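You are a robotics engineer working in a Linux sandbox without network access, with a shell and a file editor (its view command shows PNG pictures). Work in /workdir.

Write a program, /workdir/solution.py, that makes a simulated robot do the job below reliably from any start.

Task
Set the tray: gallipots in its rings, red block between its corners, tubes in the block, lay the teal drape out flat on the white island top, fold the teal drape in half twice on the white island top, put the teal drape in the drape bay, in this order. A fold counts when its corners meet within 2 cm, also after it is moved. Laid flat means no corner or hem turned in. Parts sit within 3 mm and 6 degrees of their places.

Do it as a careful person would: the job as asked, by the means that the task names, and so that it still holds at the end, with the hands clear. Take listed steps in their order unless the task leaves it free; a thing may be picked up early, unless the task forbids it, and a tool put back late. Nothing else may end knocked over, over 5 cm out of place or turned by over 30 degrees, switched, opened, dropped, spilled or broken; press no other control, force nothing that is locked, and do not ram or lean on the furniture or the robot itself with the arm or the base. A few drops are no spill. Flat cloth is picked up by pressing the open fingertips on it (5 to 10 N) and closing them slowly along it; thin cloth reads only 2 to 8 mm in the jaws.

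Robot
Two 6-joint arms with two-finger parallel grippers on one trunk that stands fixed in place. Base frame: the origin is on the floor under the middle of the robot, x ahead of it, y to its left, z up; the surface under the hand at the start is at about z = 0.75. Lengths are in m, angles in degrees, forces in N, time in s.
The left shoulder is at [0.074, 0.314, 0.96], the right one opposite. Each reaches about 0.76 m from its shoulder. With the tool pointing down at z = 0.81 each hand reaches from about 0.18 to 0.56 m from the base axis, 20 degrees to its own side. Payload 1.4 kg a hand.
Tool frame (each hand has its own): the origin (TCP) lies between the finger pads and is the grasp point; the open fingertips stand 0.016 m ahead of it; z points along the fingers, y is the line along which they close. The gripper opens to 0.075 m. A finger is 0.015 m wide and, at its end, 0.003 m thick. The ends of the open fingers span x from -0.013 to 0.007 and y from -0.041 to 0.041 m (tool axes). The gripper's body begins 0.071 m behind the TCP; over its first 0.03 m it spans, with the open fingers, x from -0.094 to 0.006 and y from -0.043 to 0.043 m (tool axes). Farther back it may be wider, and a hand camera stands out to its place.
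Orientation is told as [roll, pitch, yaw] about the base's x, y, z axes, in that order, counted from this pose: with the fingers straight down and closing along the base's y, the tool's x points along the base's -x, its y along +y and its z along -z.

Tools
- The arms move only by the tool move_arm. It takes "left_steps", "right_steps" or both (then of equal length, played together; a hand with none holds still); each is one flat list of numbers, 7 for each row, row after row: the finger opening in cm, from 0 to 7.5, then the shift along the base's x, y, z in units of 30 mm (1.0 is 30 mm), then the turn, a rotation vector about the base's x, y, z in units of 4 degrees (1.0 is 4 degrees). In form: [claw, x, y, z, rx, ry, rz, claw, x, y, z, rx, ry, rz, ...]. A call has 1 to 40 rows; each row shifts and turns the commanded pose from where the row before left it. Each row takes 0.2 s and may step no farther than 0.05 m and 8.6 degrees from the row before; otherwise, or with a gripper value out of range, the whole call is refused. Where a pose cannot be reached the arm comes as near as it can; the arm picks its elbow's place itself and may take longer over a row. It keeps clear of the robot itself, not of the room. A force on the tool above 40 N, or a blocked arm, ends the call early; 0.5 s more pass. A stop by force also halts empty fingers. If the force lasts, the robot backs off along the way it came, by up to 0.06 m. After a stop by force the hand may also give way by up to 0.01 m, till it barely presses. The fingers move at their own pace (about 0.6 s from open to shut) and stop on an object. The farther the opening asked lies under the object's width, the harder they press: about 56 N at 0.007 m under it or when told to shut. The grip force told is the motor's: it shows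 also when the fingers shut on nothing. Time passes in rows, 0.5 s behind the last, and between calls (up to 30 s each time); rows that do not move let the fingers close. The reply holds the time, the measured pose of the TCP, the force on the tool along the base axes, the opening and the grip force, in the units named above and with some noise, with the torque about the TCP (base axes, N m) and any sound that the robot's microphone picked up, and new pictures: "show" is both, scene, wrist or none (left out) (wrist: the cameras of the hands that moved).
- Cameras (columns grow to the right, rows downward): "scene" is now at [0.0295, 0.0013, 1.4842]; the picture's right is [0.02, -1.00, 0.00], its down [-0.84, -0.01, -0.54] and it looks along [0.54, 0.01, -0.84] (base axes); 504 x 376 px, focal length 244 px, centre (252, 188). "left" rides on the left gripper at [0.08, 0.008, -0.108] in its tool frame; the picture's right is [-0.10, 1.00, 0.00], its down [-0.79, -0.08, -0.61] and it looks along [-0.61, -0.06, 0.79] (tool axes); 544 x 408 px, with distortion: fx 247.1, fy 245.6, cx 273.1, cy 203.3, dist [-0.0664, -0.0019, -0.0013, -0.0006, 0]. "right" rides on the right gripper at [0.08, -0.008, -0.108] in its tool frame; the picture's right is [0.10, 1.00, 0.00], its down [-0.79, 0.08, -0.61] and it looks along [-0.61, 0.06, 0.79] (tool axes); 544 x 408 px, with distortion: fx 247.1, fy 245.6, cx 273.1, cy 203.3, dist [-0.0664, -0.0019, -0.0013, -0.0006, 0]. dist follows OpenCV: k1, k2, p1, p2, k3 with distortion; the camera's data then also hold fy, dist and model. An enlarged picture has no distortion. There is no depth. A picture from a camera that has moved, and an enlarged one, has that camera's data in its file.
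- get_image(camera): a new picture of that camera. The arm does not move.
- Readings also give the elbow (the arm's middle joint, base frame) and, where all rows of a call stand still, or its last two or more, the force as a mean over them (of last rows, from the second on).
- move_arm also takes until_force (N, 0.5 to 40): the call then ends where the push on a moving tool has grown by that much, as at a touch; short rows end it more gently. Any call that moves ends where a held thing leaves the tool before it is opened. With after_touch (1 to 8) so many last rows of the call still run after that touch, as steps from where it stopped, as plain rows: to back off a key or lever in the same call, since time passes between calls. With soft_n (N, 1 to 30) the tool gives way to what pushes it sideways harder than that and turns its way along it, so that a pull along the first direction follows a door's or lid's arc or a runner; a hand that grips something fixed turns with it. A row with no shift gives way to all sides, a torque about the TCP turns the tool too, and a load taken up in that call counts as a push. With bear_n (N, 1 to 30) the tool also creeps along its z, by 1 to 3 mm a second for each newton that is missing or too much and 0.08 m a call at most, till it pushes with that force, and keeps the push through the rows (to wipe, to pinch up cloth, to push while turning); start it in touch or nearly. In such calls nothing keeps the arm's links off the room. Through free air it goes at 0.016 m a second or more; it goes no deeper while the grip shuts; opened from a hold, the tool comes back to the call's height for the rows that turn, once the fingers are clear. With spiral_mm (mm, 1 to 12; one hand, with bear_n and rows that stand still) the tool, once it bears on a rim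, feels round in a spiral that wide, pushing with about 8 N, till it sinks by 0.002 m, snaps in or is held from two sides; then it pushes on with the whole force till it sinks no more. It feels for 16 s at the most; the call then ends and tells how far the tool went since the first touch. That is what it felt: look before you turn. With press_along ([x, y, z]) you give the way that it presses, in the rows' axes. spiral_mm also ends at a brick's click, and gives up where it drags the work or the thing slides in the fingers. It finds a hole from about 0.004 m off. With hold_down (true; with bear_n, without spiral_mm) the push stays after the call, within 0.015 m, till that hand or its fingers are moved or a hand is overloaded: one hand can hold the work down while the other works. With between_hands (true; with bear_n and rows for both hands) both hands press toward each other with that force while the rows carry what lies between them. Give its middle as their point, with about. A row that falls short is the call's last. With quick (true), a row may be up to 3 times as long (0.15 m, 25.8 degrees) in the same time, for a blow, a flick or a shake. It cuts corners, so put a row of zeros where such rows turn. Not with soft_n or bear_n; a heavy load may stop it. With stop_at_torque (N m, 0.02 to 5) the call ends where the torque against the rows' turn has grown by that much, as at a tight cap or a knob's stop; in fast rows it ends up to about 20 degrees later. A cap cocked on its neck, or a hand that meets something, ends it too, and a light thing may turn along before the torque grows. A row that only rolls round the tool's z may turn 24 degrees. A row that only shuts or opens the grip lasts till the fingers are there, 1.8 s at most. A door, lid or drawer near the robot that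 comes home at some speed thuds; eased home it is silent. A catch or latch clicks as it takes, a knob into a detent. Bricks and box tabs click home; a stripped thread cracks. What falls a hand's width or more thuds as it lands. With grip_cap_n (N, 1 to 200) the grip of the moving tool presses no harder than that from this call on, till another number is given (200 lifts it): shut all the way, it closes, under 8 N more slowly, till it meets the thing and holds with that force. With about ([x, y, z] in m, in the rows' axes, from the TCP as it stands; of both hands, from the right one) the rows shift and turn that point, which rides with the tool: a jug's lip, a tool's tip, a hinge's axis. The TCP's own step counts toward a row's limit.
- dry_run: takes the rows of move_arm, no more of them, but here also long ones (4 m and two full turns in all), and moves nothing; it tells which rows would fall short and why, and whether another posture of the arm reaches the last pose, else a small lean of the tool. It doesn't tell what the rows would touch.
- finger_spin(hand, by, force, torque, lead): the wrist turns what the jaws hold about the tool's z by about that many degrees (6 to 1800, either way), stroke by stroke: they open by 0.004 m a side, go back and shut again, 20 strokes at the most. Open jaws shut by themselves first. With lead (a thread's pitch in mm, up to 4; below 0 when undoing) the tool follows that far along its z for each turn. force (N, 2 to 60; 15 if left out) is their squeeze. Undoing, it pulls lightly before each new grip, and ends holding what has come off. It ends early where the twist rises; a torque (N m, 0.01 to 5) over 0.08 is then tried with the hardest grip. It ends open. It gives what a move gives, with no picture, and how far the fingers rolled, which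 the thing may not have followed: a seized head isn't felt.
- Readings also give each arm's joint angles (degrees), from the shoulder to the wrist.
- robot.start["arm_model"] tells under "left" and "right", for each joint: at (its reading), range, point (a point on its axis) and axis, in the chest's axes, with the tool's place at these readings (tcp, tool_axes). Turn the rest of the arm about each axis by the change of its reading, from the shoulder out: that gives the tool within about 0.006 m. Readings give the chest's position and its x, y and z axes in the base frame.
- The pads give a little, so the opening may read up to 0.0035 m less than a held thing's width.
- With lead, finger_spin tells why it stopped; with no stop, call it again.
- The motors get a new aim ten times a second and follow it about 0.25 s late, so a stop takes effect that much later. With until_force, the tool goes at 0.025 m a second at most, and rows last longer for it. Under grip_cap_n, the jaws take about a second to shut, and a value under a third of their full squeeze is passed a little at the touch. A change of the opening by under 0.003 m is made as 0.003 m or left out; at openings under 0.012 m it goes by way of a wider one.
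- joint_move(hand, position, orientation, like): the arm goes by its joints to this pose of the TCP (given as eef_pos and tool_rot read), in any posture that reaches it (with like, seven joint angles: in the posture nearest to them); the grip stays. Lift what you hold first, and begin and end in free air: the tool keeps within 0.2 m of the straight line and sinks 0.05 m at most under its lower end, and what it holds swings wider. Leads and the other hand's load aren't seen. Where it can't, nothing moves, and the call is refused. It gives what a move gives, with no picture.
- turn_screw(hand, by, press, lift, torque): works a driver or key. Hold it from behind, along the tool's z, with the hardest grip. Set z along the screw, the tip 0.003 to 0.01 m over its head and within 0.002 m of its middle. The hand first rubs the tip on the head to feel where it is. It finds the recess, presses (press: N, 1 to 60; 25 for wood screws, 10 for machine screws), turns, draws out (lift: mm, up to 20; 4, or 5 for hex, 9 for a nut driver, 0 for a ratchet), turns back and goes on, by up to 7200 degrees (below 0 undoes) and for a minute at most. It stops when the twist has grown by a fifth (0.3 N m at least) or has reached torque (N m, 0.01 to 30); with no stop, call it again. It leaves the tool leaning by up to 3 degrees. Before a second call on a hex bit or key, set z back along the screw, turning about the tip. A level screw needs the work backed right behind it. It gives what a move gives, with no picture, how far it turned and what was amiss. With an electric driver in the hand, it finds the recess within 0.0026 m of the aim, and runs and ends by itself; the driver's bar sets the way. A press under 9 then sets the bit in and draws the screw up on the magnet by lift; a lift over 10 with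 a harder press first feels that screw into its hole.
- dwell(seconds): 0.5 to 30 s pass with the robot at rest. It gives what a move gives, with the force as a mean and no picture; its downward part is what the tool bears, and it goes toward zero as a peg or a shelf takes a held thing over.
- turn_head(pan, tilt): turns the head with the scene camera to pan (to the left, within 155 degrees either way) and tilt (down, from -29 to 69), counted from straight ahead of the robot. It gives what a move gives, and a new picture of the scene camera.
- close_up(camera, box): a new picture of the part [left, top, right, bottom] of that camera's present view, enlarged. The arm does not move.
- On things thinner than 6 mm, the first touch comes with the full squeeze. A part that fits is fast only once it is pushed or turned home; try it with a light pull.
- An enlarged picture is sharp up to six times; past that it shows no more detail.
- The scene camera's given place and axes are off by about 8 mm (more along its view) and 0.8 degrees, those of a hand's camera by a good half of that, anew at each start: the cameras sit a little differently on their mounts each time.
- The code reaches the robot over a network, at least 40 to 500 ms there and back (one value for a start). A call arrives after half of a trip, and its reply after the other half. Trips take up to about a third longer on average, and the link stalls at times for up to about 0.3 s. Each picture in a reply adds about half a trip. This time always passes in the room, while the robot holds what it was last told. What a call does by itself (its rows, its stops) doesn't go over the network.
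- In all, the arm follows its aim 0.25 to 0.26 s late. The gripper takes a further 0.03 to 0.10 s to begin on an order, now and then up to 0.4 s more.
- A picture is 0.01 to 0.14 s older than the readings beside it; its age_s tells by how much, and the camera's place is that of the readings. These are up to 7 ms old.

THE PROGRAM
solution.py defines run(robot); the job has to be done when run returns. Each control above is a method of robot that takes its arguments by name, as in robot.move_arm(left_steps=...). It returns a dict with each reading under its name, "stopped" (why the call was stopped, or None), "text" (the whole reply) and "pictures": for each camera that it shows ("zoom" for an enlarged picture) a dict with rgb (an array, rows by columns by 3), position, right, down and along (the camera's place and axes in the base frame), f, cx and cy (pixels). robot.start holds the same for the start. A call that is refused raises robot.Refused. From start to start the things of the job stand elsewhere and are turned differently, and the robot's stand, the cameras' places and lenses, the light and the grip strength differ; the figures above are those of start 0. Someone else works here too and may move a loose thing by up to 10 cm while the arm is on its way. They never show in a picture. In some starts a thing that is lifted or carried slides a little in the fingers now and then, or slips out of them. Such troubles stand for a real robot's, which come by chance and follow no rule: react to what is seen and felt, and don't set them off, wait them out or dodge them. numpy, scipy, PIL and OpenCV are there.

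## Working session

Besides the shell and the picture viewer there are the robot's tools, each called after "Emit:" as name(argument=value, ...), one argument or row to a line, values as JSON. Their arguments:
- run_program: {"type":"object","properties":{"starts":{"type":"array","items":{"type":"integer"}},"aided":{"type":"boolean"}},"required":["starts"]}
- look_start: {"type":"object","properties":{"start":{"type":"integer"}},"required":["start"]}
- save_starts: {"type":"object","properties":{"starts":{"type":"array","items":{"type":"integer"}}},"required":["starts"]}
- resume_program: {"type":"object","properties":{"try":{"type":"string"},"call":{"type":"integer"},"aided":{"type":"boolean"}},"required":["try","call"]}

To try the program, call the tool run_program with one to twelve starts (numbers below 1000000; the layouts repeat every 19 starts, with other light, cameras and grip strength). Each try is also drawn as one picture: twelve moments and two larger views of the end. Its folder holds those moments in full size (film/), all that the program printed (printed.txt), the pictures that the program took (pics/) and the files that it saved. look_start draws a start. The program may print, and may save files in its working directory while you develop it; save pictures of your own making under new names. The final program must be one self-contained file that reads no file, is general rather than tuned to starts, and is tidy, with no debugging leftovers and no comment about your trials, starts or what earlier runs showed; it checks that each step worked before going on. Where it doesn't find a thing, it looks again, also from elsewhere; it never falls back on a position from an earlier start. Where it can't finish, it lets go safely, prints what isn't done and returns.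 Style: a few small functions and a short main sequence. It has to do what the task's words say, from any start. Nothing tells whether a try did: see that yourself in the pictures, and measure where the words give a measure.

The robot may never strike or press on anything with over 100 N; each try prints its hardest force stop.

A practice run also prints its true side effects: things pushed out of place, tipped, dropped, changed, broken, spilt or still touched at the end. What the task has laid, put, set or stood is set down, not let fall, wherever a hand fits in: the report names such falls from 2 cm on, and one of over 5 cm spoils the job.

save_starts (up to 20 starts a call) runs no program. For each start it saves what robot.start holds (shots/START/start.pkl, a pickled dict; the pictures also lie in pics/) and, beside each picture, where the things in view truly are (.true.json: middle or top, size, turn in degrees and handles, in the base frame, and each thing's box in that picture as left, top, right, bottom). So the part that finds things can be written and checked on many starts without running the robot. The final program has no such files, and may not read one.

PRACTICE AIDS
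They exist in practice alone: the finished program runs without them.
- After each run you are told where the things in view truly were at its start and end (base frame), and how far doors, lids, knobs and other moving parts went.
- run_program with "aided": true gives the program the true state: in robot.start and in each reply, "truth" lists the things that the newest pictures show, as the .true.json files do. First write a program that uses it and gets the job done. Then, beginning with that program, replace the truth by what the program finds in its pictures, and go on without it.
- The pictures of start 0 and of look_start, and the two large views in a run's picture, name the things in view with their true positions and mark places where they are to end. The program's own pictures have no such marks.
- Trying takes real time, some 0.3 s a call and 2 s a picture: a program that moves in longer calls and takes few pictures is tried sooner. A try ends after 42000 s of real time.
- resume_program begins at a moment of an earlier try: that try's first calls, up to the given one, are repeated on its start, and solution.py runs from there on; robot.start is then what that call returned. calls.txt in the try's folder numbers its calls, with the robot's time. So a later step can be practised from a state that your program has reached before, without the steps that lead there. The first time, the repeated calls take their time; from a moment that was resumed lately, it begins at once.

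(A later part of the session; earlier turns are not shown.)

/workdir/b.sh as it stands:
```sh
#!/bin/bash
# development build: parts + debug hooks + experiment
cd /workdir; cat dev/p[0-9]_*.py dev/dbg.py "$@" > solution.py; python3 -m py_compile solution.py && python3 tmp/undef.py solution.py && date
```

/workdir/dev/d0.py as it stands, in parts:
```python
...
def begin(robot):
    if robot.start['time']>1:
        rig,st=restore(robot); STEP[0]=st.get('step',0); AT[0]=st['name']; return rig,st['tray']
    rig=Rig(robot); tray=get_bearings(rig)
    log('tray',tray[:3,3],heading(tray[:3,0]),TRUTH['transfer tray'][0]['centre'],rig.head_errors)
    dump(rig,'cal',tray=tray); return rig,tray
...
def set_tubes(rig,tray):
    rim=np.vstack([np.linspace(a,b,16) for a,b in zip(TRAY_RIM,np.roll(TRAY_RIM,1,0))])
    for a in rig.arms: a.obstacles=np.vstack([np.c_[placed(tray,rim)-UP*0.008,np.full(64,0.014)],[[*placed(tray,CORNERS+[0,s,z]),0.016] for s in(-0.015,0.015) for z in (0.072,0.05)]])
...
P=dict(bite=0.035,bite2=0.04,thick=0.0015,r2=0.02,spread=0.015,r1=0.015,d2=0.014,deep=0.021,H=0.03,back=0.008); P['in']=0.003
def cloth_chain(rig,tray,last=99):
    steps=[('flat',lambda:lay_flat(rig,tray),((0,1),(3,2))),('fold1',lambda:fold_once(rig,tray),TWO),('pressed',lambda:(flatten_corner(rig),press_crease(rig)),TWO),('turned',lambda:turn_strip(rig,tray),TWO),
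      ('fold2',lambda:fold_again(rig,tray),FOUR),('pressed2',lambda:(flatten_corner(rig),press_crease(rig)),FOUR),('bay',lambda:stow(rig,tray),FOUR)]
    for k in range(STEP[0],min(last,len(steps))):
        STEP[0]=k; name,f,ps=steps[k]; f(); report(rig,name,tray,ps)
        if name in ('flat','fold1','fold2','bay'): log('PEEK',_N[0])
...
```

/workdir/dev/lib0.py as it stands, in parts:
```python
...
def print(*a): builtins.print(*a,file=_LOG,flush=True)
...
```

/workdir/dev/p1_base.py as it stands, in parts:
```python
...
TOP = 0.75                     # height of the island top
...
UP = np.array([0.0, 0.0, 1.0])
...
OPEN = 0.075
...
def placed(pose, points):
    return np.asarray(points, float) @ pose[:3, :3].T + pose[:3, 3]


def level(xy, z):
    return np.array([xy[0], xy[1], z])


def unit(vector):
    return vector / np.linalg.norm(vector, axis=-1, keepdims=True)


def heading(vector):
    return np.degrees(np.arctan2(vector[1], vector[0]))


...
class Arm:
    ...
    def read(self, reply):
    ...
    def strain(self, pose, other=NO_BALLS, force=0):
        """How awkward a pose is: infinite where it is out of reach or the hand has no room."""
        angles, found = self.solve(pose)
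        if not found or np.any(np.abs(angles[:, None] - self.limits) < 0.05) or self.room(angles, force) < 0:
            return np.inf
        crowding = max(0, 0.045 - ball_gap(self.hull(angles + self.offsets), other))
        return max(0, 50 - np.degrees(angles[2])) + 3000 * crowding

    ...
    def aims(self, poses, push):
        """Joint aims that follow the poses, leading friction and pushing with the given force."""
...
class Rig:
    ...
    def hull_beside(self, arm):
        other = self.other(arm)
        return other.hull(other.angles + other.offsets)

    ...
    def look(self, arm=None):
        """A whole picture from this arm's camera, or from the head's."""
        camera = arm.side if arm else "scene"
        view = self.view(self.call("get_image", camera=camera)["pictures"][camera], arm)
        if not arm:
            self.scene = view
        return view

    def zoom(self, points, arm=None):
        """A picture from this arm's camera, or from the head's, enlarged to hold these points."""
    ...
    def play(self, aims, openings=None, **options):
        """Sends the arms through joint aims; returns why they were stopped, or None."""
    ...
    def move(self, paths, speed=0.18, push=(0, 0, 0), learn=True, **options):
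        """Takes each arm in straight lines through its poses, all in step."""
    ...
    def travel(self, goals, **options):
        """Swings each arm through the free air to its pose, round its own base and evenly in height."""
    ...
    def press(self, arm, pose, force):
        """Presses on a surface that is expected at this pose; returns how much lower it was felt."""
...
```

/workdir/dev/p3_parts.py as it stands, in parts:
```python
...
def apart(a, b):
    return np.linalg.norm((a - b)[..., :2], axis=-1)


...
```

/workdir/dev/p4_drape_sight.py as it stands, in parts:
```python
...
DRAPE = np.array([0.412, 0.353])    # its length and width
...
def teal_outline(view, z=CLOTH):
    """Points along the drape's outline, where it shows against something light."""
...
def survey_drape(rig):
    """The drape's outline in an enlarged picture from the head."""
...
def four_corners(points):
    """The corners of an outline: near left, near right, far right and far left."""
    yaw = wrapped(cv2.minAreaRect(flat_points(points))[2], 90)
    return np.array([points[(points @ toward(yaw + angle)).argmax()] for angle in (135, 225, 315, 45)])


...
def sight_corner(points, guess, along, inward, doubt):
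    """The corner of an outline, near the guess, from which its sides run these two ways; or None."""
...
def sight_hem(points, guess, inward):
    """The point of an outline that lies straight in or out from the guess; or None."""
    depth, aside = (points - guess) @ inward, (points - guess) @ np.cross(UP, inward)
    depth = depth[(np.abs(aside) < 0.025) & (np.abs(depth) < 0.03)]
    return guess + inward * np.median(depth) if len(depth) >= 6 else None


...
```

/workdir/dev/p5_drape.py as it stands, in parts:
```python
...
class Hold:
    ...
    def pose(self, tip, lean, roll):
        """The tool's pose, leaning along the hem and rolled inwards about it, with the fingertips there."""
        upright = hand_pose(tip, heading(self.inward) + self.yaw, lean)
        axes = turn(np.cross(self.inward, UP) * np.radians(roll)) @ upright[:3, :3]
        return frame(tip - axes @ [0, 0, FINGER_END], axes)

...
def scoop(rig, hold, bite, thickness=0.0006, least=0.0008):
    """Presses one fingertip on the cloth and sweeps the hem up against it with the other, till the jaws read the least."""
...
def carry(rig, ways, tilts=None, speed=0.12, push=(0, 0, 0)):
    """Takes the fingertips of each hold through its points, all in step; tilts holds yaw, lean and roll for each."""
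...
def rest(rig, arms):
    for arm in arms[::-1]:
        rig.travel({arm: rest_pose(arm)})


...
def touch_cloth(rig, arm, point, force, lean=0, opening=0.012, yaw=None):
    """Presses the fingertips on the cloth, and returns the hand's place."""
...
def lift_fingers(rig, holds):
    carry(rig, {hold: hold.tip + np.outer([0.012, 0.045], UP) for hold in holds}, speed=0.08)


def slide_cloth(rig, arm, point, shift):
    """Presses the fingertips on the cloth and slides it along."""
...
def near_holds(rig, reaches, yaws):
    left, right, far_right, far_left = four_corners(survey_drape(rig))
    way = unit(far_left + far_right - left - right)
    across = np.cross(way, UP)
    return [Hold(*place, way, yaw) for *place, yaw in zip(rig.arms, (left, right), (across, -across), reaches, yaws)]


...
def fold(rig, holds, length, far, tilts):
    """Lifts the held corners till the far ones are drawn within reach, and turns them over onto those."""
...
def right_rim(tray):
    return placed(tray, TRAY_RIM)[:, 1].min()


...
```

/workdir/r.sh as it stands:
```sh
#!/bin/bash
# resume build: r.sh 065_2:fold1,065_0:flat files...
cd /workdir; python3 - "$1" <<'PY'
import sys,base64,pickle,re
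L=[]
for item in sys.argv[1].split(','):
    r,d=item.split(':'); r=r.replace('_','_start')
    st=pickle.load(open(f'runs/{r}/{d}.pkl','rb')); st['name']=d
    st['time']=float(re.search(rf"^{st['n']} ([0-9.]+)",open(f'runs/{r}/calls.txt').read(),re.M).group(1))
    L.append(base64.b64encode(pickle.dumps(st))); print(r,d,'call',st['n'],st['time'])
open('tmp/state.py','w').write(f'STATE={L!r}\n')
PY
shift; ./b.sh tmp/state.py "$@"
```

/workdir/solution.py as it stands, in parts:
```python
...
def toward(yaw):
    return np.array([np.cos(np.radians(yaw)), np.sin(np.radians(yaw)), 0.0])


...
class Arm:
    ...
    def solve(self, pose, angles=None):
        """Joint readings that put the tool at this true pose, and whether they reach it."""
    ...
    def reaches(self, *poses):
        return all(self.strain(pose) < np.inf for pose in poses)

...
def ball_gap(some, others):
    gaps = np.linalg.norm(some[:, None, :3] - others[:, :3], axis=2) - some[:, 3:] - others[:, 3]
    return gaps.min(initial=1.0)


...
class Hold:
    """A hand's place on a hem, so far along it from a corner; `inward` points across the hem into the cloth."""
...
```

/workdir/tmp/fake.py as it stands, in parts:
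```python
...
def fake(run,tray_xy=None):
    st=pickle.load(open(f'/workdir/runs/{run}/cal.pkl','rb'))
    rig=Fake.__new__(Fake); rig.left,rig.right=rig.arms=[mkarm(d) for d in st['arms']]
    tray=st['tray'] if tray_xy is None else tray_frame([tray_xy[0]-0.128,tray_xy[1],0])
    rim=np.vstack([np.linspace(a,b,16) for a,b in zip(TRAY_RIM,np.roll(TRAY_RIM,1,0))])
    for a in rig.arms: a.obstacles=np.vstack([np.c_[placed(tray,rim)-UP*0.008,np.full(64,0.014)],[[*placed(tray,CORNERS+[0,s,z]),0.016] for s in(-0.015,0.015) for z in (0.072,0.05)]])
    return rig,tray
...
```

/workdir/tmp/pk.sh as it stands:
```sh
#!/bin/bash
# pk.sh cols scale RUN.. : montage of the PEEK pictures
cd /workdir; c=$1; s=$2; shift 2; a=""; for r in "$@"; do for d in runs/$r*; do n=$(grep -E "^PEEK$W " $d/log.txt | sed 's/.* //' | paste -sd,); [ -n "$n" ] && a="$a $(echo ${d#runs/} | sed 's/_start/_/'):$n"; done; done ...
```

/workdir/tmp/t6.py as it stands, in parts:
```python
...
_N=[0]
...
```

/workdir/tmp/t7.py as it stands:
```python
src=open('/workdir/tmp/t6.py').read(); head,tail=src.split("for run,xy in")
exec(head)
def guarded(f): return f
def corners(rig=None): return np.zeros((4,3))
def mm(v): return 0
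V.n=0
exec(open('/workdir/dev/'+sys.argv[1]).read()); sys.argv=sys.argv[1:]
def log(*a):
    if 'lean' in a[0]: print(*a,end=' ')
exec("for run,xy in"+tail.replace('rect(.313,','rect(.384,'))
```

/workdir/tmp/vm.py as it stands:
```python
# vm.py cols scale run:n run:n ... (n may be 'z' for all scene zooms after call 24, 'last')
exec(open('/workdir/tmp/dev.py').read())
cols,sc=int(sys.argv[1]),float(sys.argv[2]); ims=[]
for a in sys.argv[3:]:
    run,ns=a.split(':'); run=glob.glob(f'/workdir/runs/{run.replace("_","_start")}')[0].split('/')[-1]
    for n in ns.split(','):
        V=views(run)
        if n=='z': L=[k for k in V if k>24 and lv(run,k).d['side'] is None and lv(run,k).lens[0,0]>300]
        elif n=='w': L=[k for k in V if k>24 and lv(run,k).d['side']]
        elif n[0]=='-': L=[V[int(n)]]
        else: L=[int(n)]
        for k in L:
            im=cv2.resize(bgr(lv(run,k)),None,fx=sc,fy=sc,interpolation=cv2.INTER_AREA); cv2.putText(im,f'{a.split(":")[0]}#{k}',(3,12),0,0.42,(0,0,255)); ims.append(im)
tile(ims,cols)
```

Emit:
resume_program(
  try="081_start10",
  call=139,
  aided=true,
)

```text
start 10: the program ran to its end; ended at 350 s after 53 calls; force stops 0; side effects: none; picture: runs/084_start10/film.png
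truly, at the start (base frame, m): steel gallipot middle [0.323, 0.312, 0.765], turned 144.0 degrees; steel gallipot middle [0.421, 0.3, 0.765], turned -82.0 degrees; red tube block middle [0.497, 0.337, 0.764], turned -100.0 degrees; flushing tube middle [0.571, 0.342, 0.794], turned -99.0 degrees; flushing tube middle [0.615, 0.335, 0.794], turned -99.0 degrees; teal drape middle [0.485, -0.261, 0.756], its own corners [[0.338, -0.164, 0.751], [0.444, -0.501, 0.751], [0.605, -0.347, 0.751], [0.507, -0.026, 0.751]], 47% lying open; white island top top [0.525, -0.215, 0.75], turned -90.0 degrees; drape bay top [0.536, 0.13, 0.754], turned -90.0 degrees; transfer tray middle [0.478, 0.13, 0.76], turned -90.0 degrees; island labels drawer middle [0.41, 0.065, 0.617], slid to 0.0 (shut 0.0, open 0.361); white tube stand middle [0.593, 0.339, 0.763], turned -99.0 degrees
truly, at the end (base frame, m): steel gallipot middle [0.323, 0.312, 0.765], turned 144.0 degrees; steel gallipot middle [0.421, 0.3, 0.765], turned -82.0 degrees; red tube block middle [0.497, 0.337, 0.764], turned -100.0 degrees; flushing tube middle [0.571, 0.342, 0.794], turned -99.0 degrees; flushing tube middle [0.615, 0.335, 0.794], turned -99.0 degrees; teal drape middle [0.413, -0.153, 0.756], its own corners [[0.48, -0.263, 0.752], [0.488, -0.264, 0.754], [0.475, -0.263, 0.756], [0.482, -0.26, 0.751]], 27% lying open; white island top top [0.525, -0.215, 0.75], turned -90.0 degrees; drape bay top [0.536, 0.13, 0.754], turned -90.0 degrees; island denuding drawer middle [0.41, -0.545, 0.617], slid to 0.0 (shut 0.0, open 0.361)
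truly, parts that move: island labels drawer slides from 0 (shut) to 361 (open) mm: 0 at the start, 0 to 0 on the way, 0 at the end; island denuding drawer slides from 0 (shut) to 361 (open) mm: 0 at the start, 0 to 0 on the way, 0 at the end; island fourth cable flap turns from 0 (shut) to 95 (open) degrees: -0 at the start, -0 to -0 on the way, -0 at the end; island tissue drawer slides from 0 (shut) to 361 (open) mm: 0 at the start, 0 to 0 on the way, 0 at the end
```

```bash
cd /workdir; grep NOTE runs/084_start10/log.txt | cut -c1-200; tmp/pk.sh 4 0.75 084
```

```text
NOTE press left 0.0001 lean 42 off 0.0024 J3 94
NOTE scoop left 0.0044 taken 0.0324 reach 0.0252
NOTE key lean -24 48 -90 8
NOTE lower -0.001993524789446876
NOTE key corner ([-9, -13, 0], [-15, -14, 1]) BC [1, 2, 6] AD [-1, -1, 9]
NOTE key traced w 0.0021 BC [-7, 1, 8] C-tip [13, -10, -1] AD [-1, -1, 10]
NOTE free right ([23, -7], [-9, -9])
NOTE free left ([-12, 1], [19, 189])
NOTE closer 0
NOTE free right ([0, 0], [-9, -10])
NOTE free left ([0, 2], [18, 191])
NOTE closer 0
NOTE free right ([1, -1], [-8, -10])
NOTE free left ([0, 0], [18, 191])
NOTE closer 0
NOTE release [([-46, -26, 18], 'took', [32, 25], 'z', [0.07, -0.41, -0.91], 'y', [0.99, -0.05, 0.1]), ([-23, 22, 17], 'took', [24, 20], 'z', [-0.34, 0.43, -0.84], 'y', [0.91, -0.05, -0.4])]
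NOTE sides [209, 187, 204, 158]
NOTE fold2 [[-2, -3, 1], [6, -4, 3], [-7, -3, 5]] max 13
```

View /workdir/tmp/m.png

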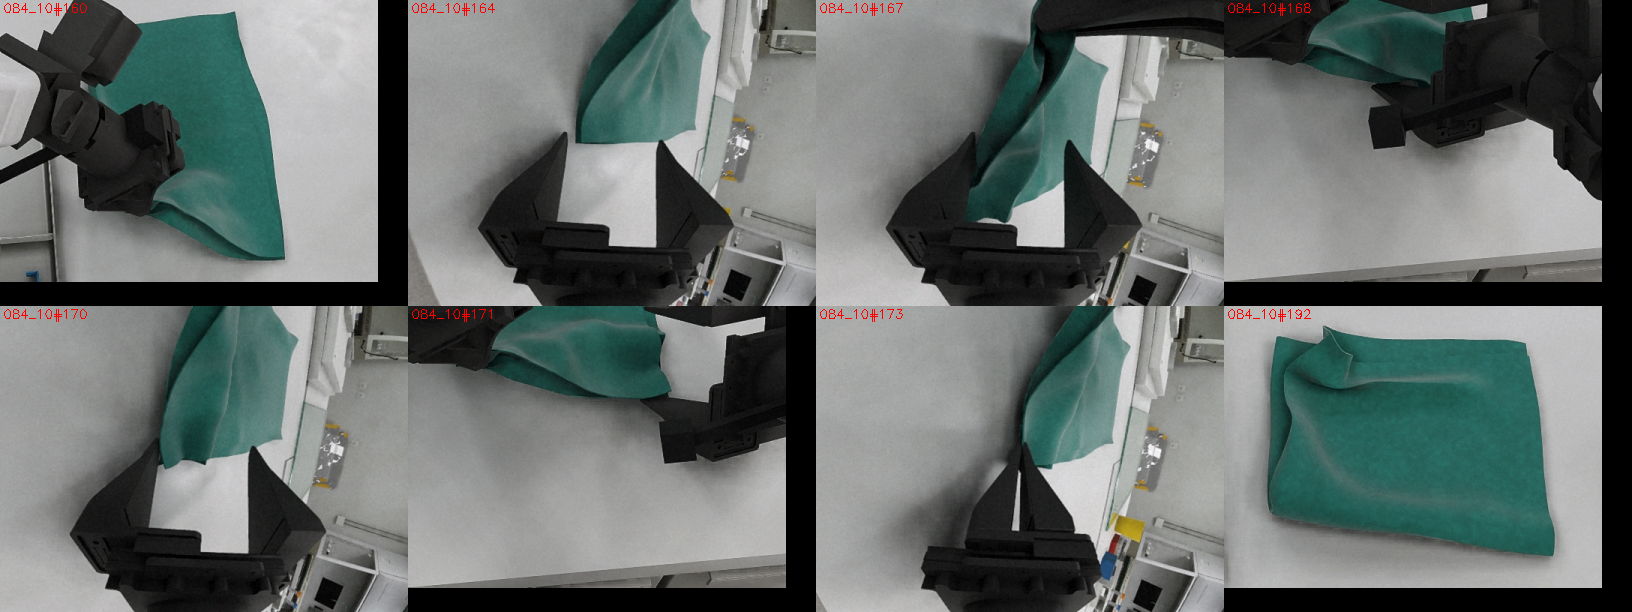

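```bash
cd /workdir
cat > dev/t0.py <<'EOF'
P.update(lift=0.08,entry=0.09,depth=0.028,press=0)
def peek(rig,arm=None,p=None,r=0.13):
    if arm: log('PEEK',rig.zoom(placed(arm.pose,[[0,0.06,0.05],[0,-0.06,0.05],[0,0,-0.03]]),arm).n)
    else: log('PEEK',rig.zoom(p+np.array([[r,r,0],[-r,-r,0]])).n)
def slip_under(rig,hold,entry,depth):
    arm=hold.arm; arm.opening=OPEN
    def at(along,inward,up,opening=OPEN):
        across=hold.inward*np.cos(np.radians(hold.roll))+UP*np.sin(np.radians(hold.roll))
        tip=level(hold.corner,TOP+up)+hold.along*along+hold.inward*inward
        return hold.pose(tip+across*(opening/2+0.003),hold.lean,hold.roll)
    way=[(0.01,-0.02,0.05),(0.01,-0.02,0.008),(entry,-0.02,0.006),(entry,depth+0.15*(entry-hold.reach),0.004),(hold.reach,depth,0.003)]
    opts=[]
    for hold.lean in (-24,-18,-12,0,12):
        for hold.roll in (54,48,42):
            opts.append((54-hold.roll+0.1*abs(hold.lean)+max(arm.strain(at(*p),rig.hull_beside(arm)) for p in way+[(hold.reach,depth,0.006,0)]),hold.lean,hold.roll))
    cost,hold.lean,hold.roll=min(opts)
    log('NOTE key lean',hold.lean,hold.roll,cost)
    rig.travel({arm:at(*way[0])})
    for _ in range(3):
        lower=rig.press(arm,at(0.01,-0.02,0),4); log('NOTE lower',lower)
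        if abs(lower)<0.004: break
    view=rig.look(arm); log('PEEK',view.n)
    corner=sight_corner(teal_outline(view),hold.corner,hold.along,hold.inward,0.05)
    c=corners(rig); log('NOTE key corner',None if corner is None else (mm(corner-hold.corner),mm(corner-c[2])),'BC',mm(c[1]-c[2]),'AD',mm(c[0]-c[3]))
    if corner is not None: hold.corner=corner
    rig.move({arm:[at(*p) for p in way[1:]]},speed=0.06)
    peek(rig,arm)
    widths=np.r_[np.arange(0.065,0.012,-0.01),0]
    rig.play({arm:arm.aims([at(hold.reach,depth,0.008-w/15,w) for w in widths],np.zeros(3))},{arm:widths})
    peek(rig,arm)
    c=corners(rig); log('NOTE key traced w',arm.width,'BC',mm(c[1]-c[2]),'C-tip',mm(c[2]-hold.tip),'AD',mm(c[0]-c[3]))
    hold.taken,hold.start=0.014,level(hold.tip,TOP)
def fold_again(rig,tray):
    cs=four_corners(survey_drape(rig))
    slide_cloth(rig,rig.right,cs.mean(0),[0.39-cs[1,0],min(right_rim(tray)-0.07,-0.065)-cs[0,1],0]); rest(rig,[rig.right])
    holds=left,right=near_holds(rig,(0.02,0.02),(-90,-90)); right.flip=-1; log('PEEK',_N[0])
    slip_under(rig,left,0.028,0.02)
    h=P['lift']
    carry(rig,{left:[left.start+left.along*h*h/0.3+UP*h-left.inward*0.012]},[(90,36,6)],0.08)
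    right.corner=four_corners(survey_drape(rig))[1]; log('PEEK',_N[0])
    slip_under(rig,right,P['entry'],P['depth'])
    left.lead,right.lead=(0.0,0.008),(0.0,0.008); P['H']=0.016
    fold(rig,holds,DRAPE[1],0.47,[(90,24,roll) for roll in (24,0,0,0,-24,-36)])
def press_crease(rig):
    if not P['press']: return
    points = survey_drape(rig)
    left, right = four_corners(points)[:2]
    along, last = unit(right - left), apart(left, right) - OPEN - 0.016
    for start in np.unique(np.minimum([0, 0.025, 0.05, 0.15, 0.175], last)):
        spot = left + along * (start + OPEN / 2 + 0.008)
        edge = sight_hem(points, spot, np.cross(UP, along))
        spot = (spot if edge is None else edge) + np.cross(UP, along) * 0.008
        lift_fingers(rig, [touch_cloth(rig, rig.right, spot, 8, opening=OPEN, yaw=heading(along) + 90)])
    rest(rig, [rig.right])
def flatten_corner(rig): pass
@guarded
def run(robot):
    rig,tray=begin(robot); set_tubes(rig,tray); cloth_chain(rig,tray,5)
EOF
sed -i "s/rect(.313,','rect(.384,')/rect(.313,y0-.063','rect(.39,min(y0-.07,-.065)+.001')/" tmp/t7.py; python3 tmp/t7.py t0.py fold2; ./r.sh 081_10:fold1,081_4:fold1,081_2:fold1 dev/d0.py dev/t0.py
```

```text
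 036_start14 (0.428, 0.08)
NOTE key lean 0 54 0.0 NOTE key lean -24 54 25.124596748227233 release [array([ 0.19, -0.41, -0.89]), array([-0.28,  0.41, -0.87])]   fold2 ok 3.9s

 036_start5 (0.478, 0.13)
NOTE key lean 0 54 0.0    left stand 0.096 obstacle -0.003 carry<fold_again<attempt
NOTE key lean -24 54 25.253569585007725 release [array([-0.  , -0.41, -0.91]), array([-0.37,  0.41, -0.83])]   fold2 ok 3.3s

 036_start17 (0.428, 0.23)
NOTE key lean 0 54 0.0 NOTE key lean -24 54 25.25364466835643 release [array([-0.  , -0.41, -0.91]), array([-0.28,  0.41, -0.87])]   fold2 ok 3.1s

 036_start5 (0.478, 0.23)
NOTE key lean 0 54 0.0 NOTE key lean -24 54 25.253359934415464 release [array([-0.  , -0.41, -0.91]), array([-0.37,  0.41, -0.83])]   fold2 ok 2.7s
081_start10 fold1 call 84 164.3
081_start4 fold1 call 86 153.6
081_start2 fold1 call 94 178.5
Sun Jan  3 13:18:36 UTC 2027
```

```bash
cd /workdir && python3 - <<'EOF'
s=open('dev/t0.py').read()
s=s.replace("""    h=P['lift']
    carry(rig,{left:[left.start+left.along*h*h/0.3+UP*h-left.inward*0.012]},[(90,36,6)],0.08)""","""    carry(rig,{left:[left.start+left.along*h*h/0.3+UP*h-left.inward*0.15*h for h in (0.05,P['lift'])]},[(90,18,24),(90,42,0)],0.08)""")
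open('dev/t0.py','w').write(s)
EOF
python3 tmp/t7.py t0.py fold2; ./r.sh 081_10:fold1,081_4:fold1,081_2:fold1 dev/d0.py dev/t0.py
```

```text
 036_start14 (0.428, 0.08)
NOTE key lean 0 54 0.0 NOTE key lean -24 54 2.4000000000000004 release [array([ 0.19, -0.41, -0.89]), array([-0.28,  0.41, -0.87])]   fold2 ok 3.7s

 036_start5 (0.478, 0.13)
NOTE key lean 0 54 0.0 NOTE key lean -24 54 2.4000000000000004 release [array([-0.  , -0.41, -0.91]), array([-0.37,  0.41, -0.83])]   fold2 ok 3.1s

 036_start17 (0.428, 0.23)
NOTE key lean 0 54 0.0 NOTE key lean -24 54 2.4000000000000004 release [array([-0.  , -0.41, -0.91]), array([-0.28,  0.41, -0.87])]   fold2 ok 3.0s

 036_start5 (0.478, 0.23)
NOTE key lean 0 54 0.0 NOTE key lean -24 54 2.4000000000000004 release [array([-0.  , -0.41, -0.91]), array([-0.37,  0.41, -0.83])]   fold2 ok 3.0s
081_start10 fold1 call 84 164.3
081_start4 fold1 call 86 153.6
081_start2 fold1 call 94 178.5
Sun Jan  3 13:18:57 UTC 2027
```

Emit:
resume_program(
  try="081_start4",
  call=86,
  aided=true,
)

```text
start 4: the program ran to its end; ended at 224 s after 38 calls; force stops 0; side effects: none; picture: runs/085_start4/film.png
truly, at the start (base frame, m): steel gallipot middle [0.306, 0.308, 0.765], turned -158.0 degrees; steel gallipot middle [0.438, 0.328, 0.765], turned -105.0 degrees; red tube block middle [0.497, 0.331, 0.764], turned -91.0 degrees; flushing tube middle [0.553, 0.345, 0.794], turned -90.0 degrees; flushing tube middle [0.597, 0.345, 0.794], turned -90.0 degrees; teal drape middle [0.443, -0.259, 0.756], its own corners [[0.305, -0.148, 0.751], [0.378, -0.493, 0.751], [0.554, -0.357, 0.751], [0.486, -0.026, 0.751]], 47% lying open; white island top top [0.525, -0.215, 0.75], turned -90.0 degrees; drape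 bay top [0.536, 0.13, 0.754], turned -90.0 degrees; transfer tray middle [0.478, 0.13, 0.76], turned -90.0 degrees; island labels drawer middle [0.41, 0.065, 0.617], slid to 0.0 (shut 0.0, open 0.361); white tube stand middle [0.575, 0.345, 0.763], turned -90.0 degrees
truly, at the end (base frame, m): steel gallipot middle [0.306, 0.308, 0.765], turned -158.0 degrees; teal drape middle [0.548, -0.166, 0.752], its own corners [[0.722, -0.27, 0.757], [0.377, -0.258, 0.765], [0.37, -0.26, 0.751], [0.723, -0.268, 0.751]], 51% lying open; white island top top [0.525, -0.215, 0.75], turned -90.0 degrees; transfer tray middle [0.478, 0.13, 0.76], turned -90.0 degrees; island labels drawer middle [0.41, 0.065, 0.617], slid to 0.0 (shut 0.0, open 0.361); island denuding drawer middle [0.41, -0.545, 0.617], slid to 0.0 (shut 0.0, open 0.361); island tissue drawer middle [0.402, 0.065, 0.428], slid to 0.0 (shut 0.0, open 0.361)
truly, parts that move: island labels drawer slides from 0 (shut) to 361 (open) mm: 0 at the start, 0 to 0 on the way, 0 at the end; island denuding drawer slides from 0 (shut) to 361 (open) mm: 0 at the start, 0 to 0 on the way, 0 at the end; island tissue drawer slides from 0 (shut) to 361 (open) mm: 0 at the start, 0 to 0 on the way, 0 at the end; island blocks drawer slides from 0 (shut) to 361 (open) mm: 0 at the start, 0 to 0 on the way, 0 at the end; island fourth cable flap turns from 0 (shut) to 95 (open) degrees: -0 at the start, -0 to -0 on the way, -0 at the end
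```

```bash
cd /workdir; grep NOTE runs/085_start4/log.txt | grep -v "free\|closer" | cut -c1-200; tmp/pk.sh 4 0.75 085
```

```text
NOTE sides [354, 212, 353, 201]
NOTE pressed [[1, -1, 7], [1, 7, 13]] max 14
NOTE sides [202, 351, 200, 369]
NOTE turned [[0, -1, 6], [9, 2, 13]] max 15
NOTE key lean 0 54 0.0
NOTE lower 0.0020101255200339237
NOTE key corner ([-5, 0, 0], [-4, 208, 1]) BC [8, 2, 13] AD [-1, -2, 6]
NOTE key traced w 0.0 BC [7, 2, 14] C-tip [-21, -185, -8] AD [-1, -2, 6]
NOTE FAILED Slipped('the drape slipped out of the fingers') [('run', 1689), ('run', 1781), ('cloth_chain', 1712), ('<lambda>', 1710), ('fold_again', 1762), ('carry', 1358)]
```

View /workdir/tmp/m.png

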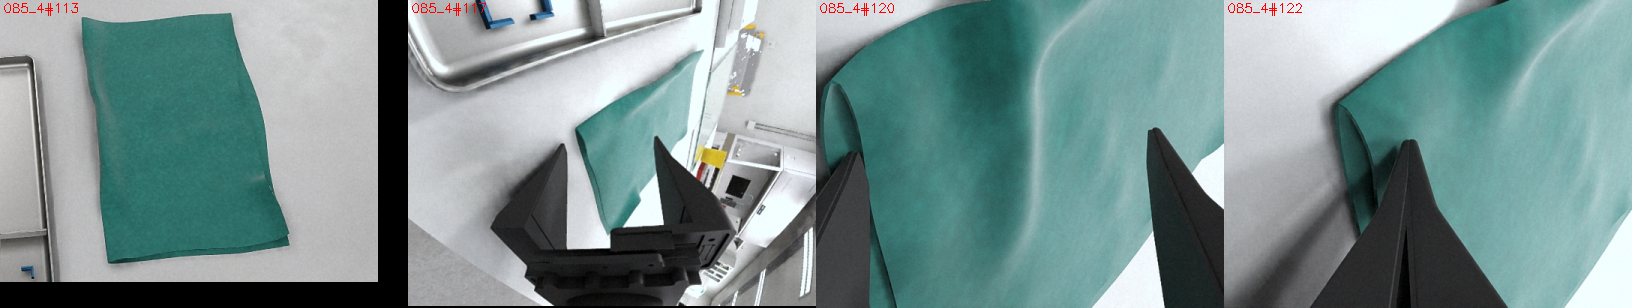

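```bash
cd /workdir && python3 - <<'EOF'
s=open('dev/t0.py').read()
s=s.replace("    slip_under(rig,left,0.028,0.02)\n","    left.lean=36; scoop(rig,left,P['lbite'],P['lthick']); peek(rig,rig.left)\n").replace("press=0)","press=0,lbite=0.024,lthick=0.0015)")
s=s.replace("for h in (0.05,P['lift'])]},[(90,18,24),(90,42,0)]","for h in (P['lift'],)]},[(90,42,0)]").replace("0.15*h","0.28*h")
open('dev/t0.py','w').write(s)
EOF
./r.sh 085_4:turned,081_4:fold1,081_10:turned dev/d0.py dev/t0.py
```

```text
085_start4 turned call 103 189.0
081_start4 fold1 call 86 153.6
081_start10 turned call 139 263.0
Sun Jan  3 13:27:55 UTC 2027
```

Emit:
resume_program(
  try="081_start4",
  call=86,
  aided=true,
)

```text
start 4: the program ran to its end; ended at 268 s after 66 calls; force stops 0; side effects: none; picture: runs/086_start4/film.png
truly, at the start (base frame, m): steel gallipot middle [0.306, 0.308, 0.765], turned -158.0 degrees; steel gallipot middle [0.438, 0.328, 0.765], turned -105.0 degrees; red tube block middle [0.497, 0.331, 0.764], turned -91.0 degrees; flushing tube middle [0.553, 0.345, 0.794], turned -90.0 degrees; flushing tube middle [0.597, 0.345, 0.794], turned -90.0 degrees; teal drape middle [0.443, -0.259, 0.756], its own corners [[0.305, -0.148, 0.751], [0.378, -0.493, 0.751], [0.554, -0.357, 0.751], [0.486, -0.026, 0.751]], 47% lying open; white island top top [0.525, -0.215, 0.75], turned -90.0 degrees; drape bay top [0.536, 0.13, 0.754], turned -90.0 degrees; transfer tray middle [0.478, 0.13, 0.76], turned -90.0 degrees; island labels drawer middle [0.41, 0.065, 0.617], slid to 0.0 (shut 0.0, open 0.361); white tube stand middle [0.575, 0.345, 0.763], turned -90.0 degrees
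truly, at the end (base frame, m): steel gallipot middle [0.306, 0.308, 0.765], turned -158.0 degrees; steel gallipot middle [0.438, 0.328, 0.765], turned -105.0 degrees; red tube block middle [0.497, 0.331, 0.764], turned -91.0 degrees; flushing tube middle [0.553, 0.345, 0.794], turned -90.0 degrees; flushing tube middle [0.597, 0.345, 0.794], turned -90.0 degrees; teal drape middle [0.408, -0.201, 0.757], its own corners [[0.5, -0.292, 0.756], [0.495, -0.273, 0.779], [0.493, -0.289, 0.783], [0.5, -0.29, 0.751]], 25% lying open; white island top top [0.525, -0.215, 0.75], turned -90.0 degrees; drape bay top [0.536, 0.13, 0.754], turned -90.0 degrees; island denuding drawer middle [0.41, -0.545, 0.617], slid to 0.0 (shut 0.0, open 0.361)
truly, parts that move: island labels drawer slides from 0 (shut) to 361 (open) mm: 0 at the start, 0 to 0 on the way, 0 at the end; island denuding drawer slides from 0 (shut) to 361 (open) mm: 0 at the start, 0 to 0 on the way, 0 at the end; island tissue drawer slides from 0 (shut) to 361 (open) mm: 0 at the start, 0 to 0 on the way, 0 at the end; island blocks drawer slides from 0 (shut) to 361 (open) mm: 0 at the start, 0 to 0 on the way, 0 at the end; island fourth cable flap turns from 0 (shut) to 95 (open) degrees: -0 at the start, -0 to -0 on the way, -0 at the end
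```

Emit:
resume_program(
  try="081_start10",
  call=139,
  aided=true,
)

```text
start 10: the program ran to its end; ended at 344 s after 49 calls; force stops 0; side effects: et drape is still touched; picture: runs/087_start10/film.png
truly, at the start (base frame, m): steel gallipot middle [0.323, 0.312, 0.765], turned 144.0 degrees; steel gallipot middle [0.421, 0.3, 0.765], turned -82.0 degrees; red tube block middle [0.497, 0.337, 0.764], turned -100.0 degrees; flushing tube middle [0.571, 0.342, 0.794], turned -99.0 degrees; flushing tube middle [0.615, 0.335, 0.794], turned -99.0 degrees; teal drape middle [0.485, -0.261, 0.756], its own corners [[0.338, -0.164, 0.751], [0.444, -0.501, 0.751], [0.605, -0.347, 0.751], [0.507, -0.026, 0.751]], 47% lying open; white island top top [0.525, -0.215, 0.75], turned -90.0 degrees; drape bay top [0.536, 0.13, 0.754], turned -90.0 degrees; transfer tray middle [0.478, 0.13, 0.76], turned -90.0 degrees; island labels drawer middle [0.41, 0.065, 0.617], slid to 0.0 (shut 0.0, open 0.361); white tube stand middle [0.593, 0.339, 0.763], turned -99.0 degrees
truly, at the end (base frame, m): flushing tube middle [0.615, 0.335, 0.794], turned -99.0 degrees; teal drape middle [0.384, -0.109, 0.775], its own corners [[0.543, -0.205, 0.76], [0.272, -0.074, 0.759], [0.227, -0.104, 0.748], [0.544, -0.204, 0.751]], 36% lying open; white island top top [0.525, -0.215, 0.75], turned -90.0 degrees; transfer tray middle [0.478, 0.13, 0.76], turned -90.0 degrees; island labels drawer middle [0.41, 0.065, 0.617], slid to 0.0 (shut 0.0, open 0.361); island denuding drawer middle [0.41, -0.545, 0.617], slid to 0.0 (shut 0.0, open 0.361)
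truly, parts that move: island labels drawer slides from 0 (shut) to 361 (open) mm: 0 at the start, 0 to 0 on the way, 0 at the end; island denuding drawer slides from 0 (shut) to 361 (open) mm: 0 at the start, 0 to 0 on the way, 0 at the end; island fourth cable flap turns from 0 (shut) to 95 (open) degrees: -0 at the start, -0 to -0 on the way, -0 at the end; island tissue drawer slides from 0 (shut) to 361 (open) mm: 0 at the start, 0 to 0 on the way, 0 at the end
```

```bash
cd /workdir; grep -h NOTE runs/08[67]_start*/log.txt | grep -v "free\|closer\|sides\|lower" | cut -c1-200; tmp/pk.sh 4 0.75 086 087
```

```text
NOTE pressed [[1, -1, 7], [1, 7, 13]] max 14
NOTE turned [[0, -2, 6], [5, 4, 14]] max 15
NOTE press left 0.0036 lean 6 off -0.003 J3 56
NOTE scoop left 0.0021 taken 0.021 reach 0.0164
NOTE key lean -24 48 11.459429114696992
NOTE key corner ([-14, -2, 0], [-8, 4, 1]) BC [-2, 21, 8] AD [-1, -1, 7]
NOTE key traced w 0.0023 BC [-7, 24, 5] C-tip [-9, -28, 12] AD [0, -1, 7]
NOTE release [([-27, -20, 12], 'took', [21, 16], 'z', [0.22, -0.39, -0.89], 'y', [0.97, 0.08, 0.21]), ([-26, 20, 18], 'took', [14, 20], 'z', [-0.33, 0.4, -0.86], 'y', [0.94, 0.07, -0.33])]
NOTE fold2 [[0, -2, 5], [-5, 17, 28], [-7, 1, 32]] max 33
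NOTE press left -0.0011 lean 36 off 0.0005 J3 88
NOTE scoop left 0.0 taken 0.0245 reach 0.0219
NOTE press left 0.0004 lean 36 off -0.0001 J3 86
NOTE scoop left 0.0 taken 0.0269 reach 0.0193
NOTE press left 0.0009 lean 36 off 0.0025 J3 85
NOTE scoop left 0.0026 taken 0.0325 reach 0.0186
NOTE key lean -24 48 8.4
NOTE key corner ([-8, -12, 0], [-15, -12, 1]) BC [2, 18, 7] AD [-1, -1, 9]
NOTE key traced w 0.0 BC [3, 25, 6] C-tip [-16, -2, -11] AD [-1, -2, 10]
NOTE FAILED Slipped('the drape slipped out of the fingers') [('run', 1689), ('run', 1781), ('cloth_chain', 1712), ('<lambda>', 1710), ('fold_again', 1766), ('fold', 1513), ('carry', 1358)]
```

View /workdir/tmp/m.png

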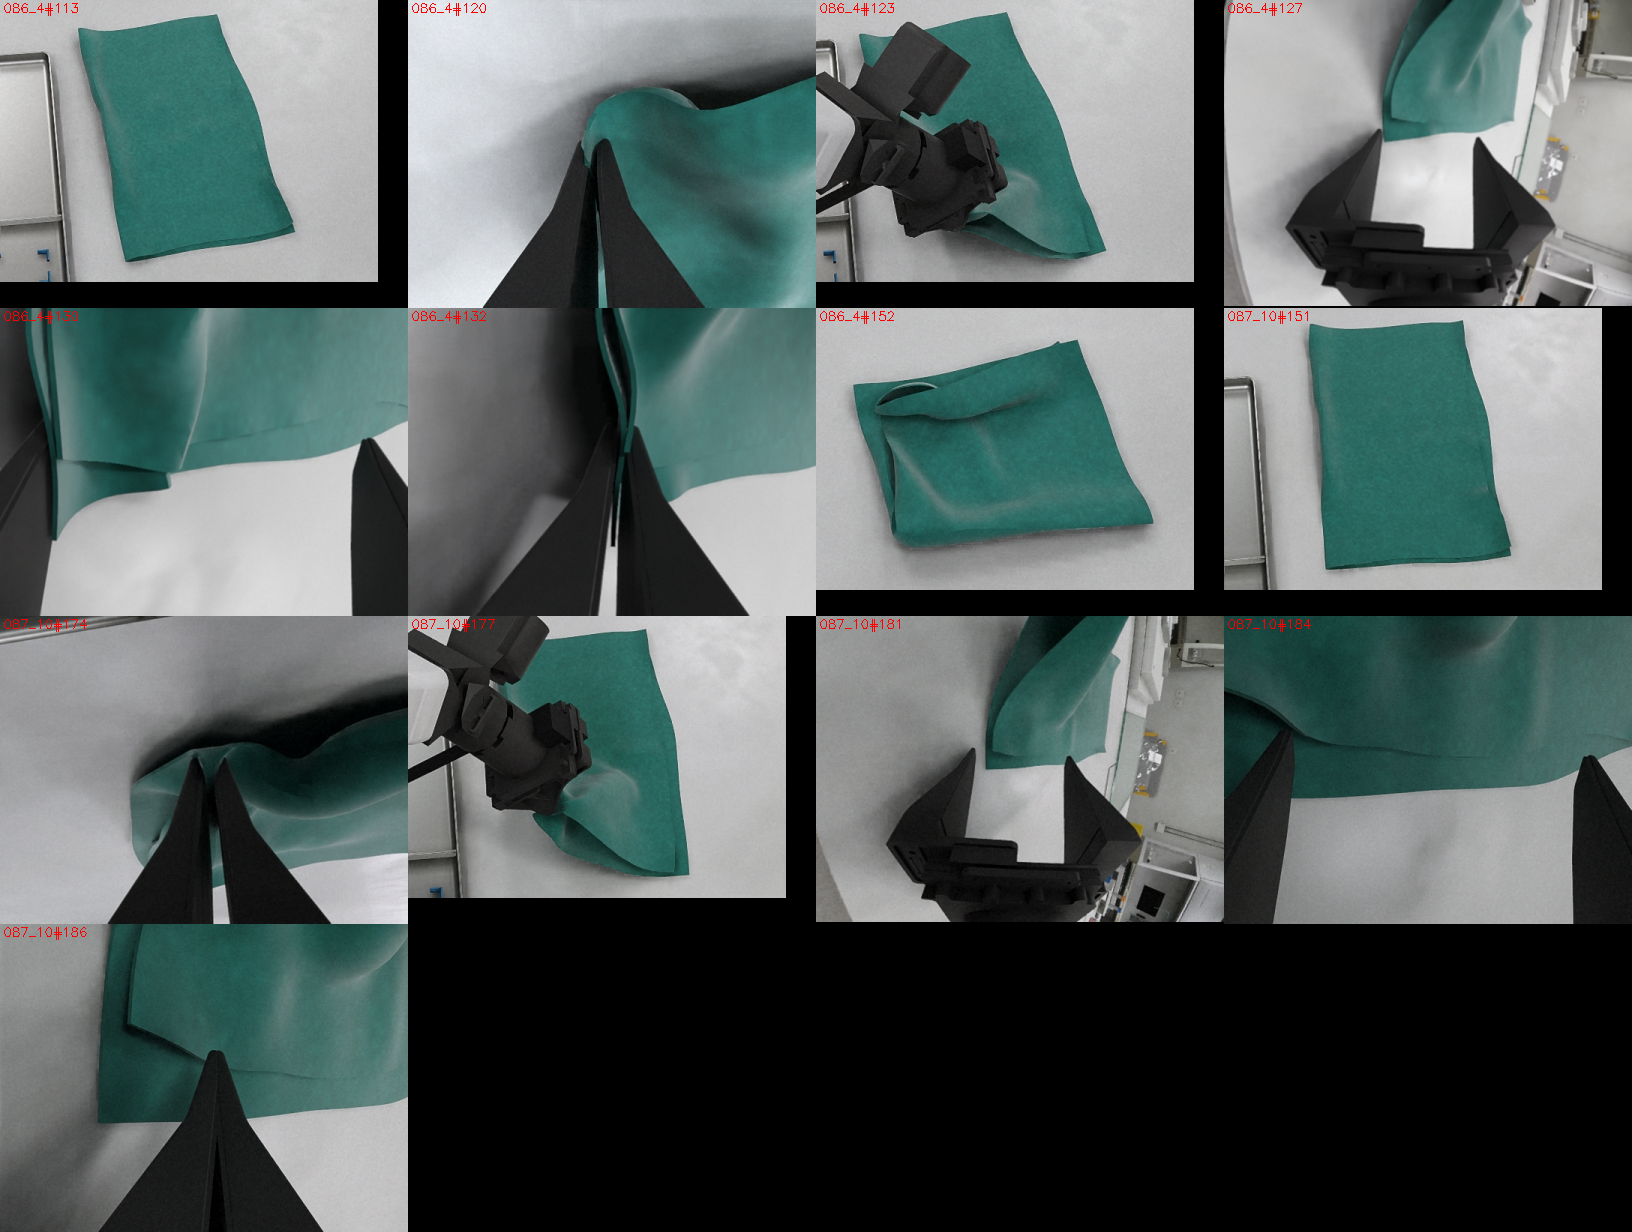

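```bash
cd /workdir && grep -n "tilts\|(45\|-45" tmp/p5_075.py | cut -c1-220; grep -n "def fold_again" -A8 runs/077_start0/solution.py 2>/dev/null | cut -c1-220 | head -12; cat > tmp/g3.py <<'EOF'
exec(open('/workdir/tmp/fake.py').read())
def lower_finger(hold,point,lean,roll,opening):
    across=hold.inward*np.cos(np.radians(roll))+UP*np.sin(np.radians(roll))
    return hold.pose(point+across*(opening/2+0.003),lean,roll)
def hull(a,p): return a.hull(a.solve(p)[0]+a.offsets)
for run,xy in (('036_start14',(.428,.08)),('036_start5',(.478,.13))):
  rig,tray=fake(run,xy); rim=xy[1]-.13
  for x,d in ((.37,.07),(.37,.10),(.40,.10),(.37,.13)):
    inw=toward(0); al=toward(90)
    k=np.array([x,rim-d,TOP]); c=k-al*.2
    R=Hold(rig.right,c,al,0,inw,-90); tip=c+al*.04+inw*.0+UP*.075
    RP={(l,r):hull(rig.right,R.pose(tip,l,r)) for l in (-24,-36,-48) for r in (-12,0,12,24) if rig.right.strain(R.pose(tip,l,r))<8}
    L=Hold(rig.left,k,-al,0,inw,-90); out=[]
    for roll in (42,54):
      for lean in (0,12,24,36):
        ps=[lower_finger(L,k-al*a+inw*i+UP*.004,lean,roll,w) for a,i,w in ((.09,-.02,.075),(.09,.035,.075),(.018,.026,0))]
        if rig.left.reaches(*ps):
            H=[hull(rig.left,p) for p in ps[:2]]
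            out.append(f'{lean}/{roll}: '+' '.join(f'{min(ball_gap(RP[key],g) for g in H):.3f}' for key in ((-24,0),(-36,0),(-48,-12))))
    print(xy[1],x,d,' | '.join(out))
EOF
python3 tmp/g3.py
```

```text
127:def carry(rig, ways, tilts=None, speed=0.12, push=(0, 0, 0)):
128:    """Takes the fingertips of each hold through its points, all in step; tilts holds yaw, lean and roll for each."""
133:        for hold in ways if tilts else []:
134:            hold.yaw, hold.lean, hold.roll = np.multiply(tilts[index], [hold.side, 1, 1])
254:    holds = [Hold(rig.left, left, across, depths[0], way, -45, 42), Hold(rig.right, right, -across, depths[1], way, 45, 42)]
289:    carry(rig, {hold: [end - way * 0.02 + UP * 0.05, end + UP * P['H']] for hold, end in ends.items()}, [(-25, -30, 0), (-45, -36, 0)], 0.08)
342:    carry(rig, {hold: hold.start + np.array([[0.04, 0, 0.1], [0.14, 0, 0.25]]) for hold in holds}, [(45, 18, 0)] * 2)
350:          [(45, lean, 0) for lean in (18, 24, 36)], speed=0.1)
1509:def fold_again(rig, tray):
1510-    tilts = [(20, 0, 0), (0, -18, 0), (0, -18, 0), (0, 0, 0), (-25, -30, 0), (-45, -36, 0)]
1511-    fold(rig, tray, take_corners(rig, (P['d2'], P['d2'])), DRAPE[1], tilts, (1, 0))
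1512-
1513-
1514-def press_crease(rig):
1515-    """Presses the open fingertips on the crease, all along it."""
1516-    points = survey_drape(rig)
1517-    left, right = four_corners(points)[:2]
0.08 0.37 0.07 24/42: 0.010 0.035 0.074
0.08 0.37 0.1 24/42: 0.010 0.035 0.074 | 24/54: 0.043 0.063 0.069
0.08 0.4 0.1 24/42: 0.010 0.036 0.074 | 24/54: 0.043 0.063 0.082
0.08 0.37 0.13 24/54: 0.043 0.062 0.056
0.13 0.37 0.07 0/54: -0.001 0.015 0.032 | 12/54: 0.029 0.039 0.059
0.13 0.37 0.1 12/42: -0.011 0.004 0.042 | 12/54: 0.029 0.039 0.059
0.13 0.4 0.1 12/42: -0.012 0.004 0.042 | 24/42: 0.010 0.036 0.074 | 12/54: 0.028 0.039 0.059
0.13 0.37 0.13 24/42: 0.010 0.035 0.074 | 12/54: 0.030 0.040 0.057 | 24/54: 0.043 0.063 0.080
```

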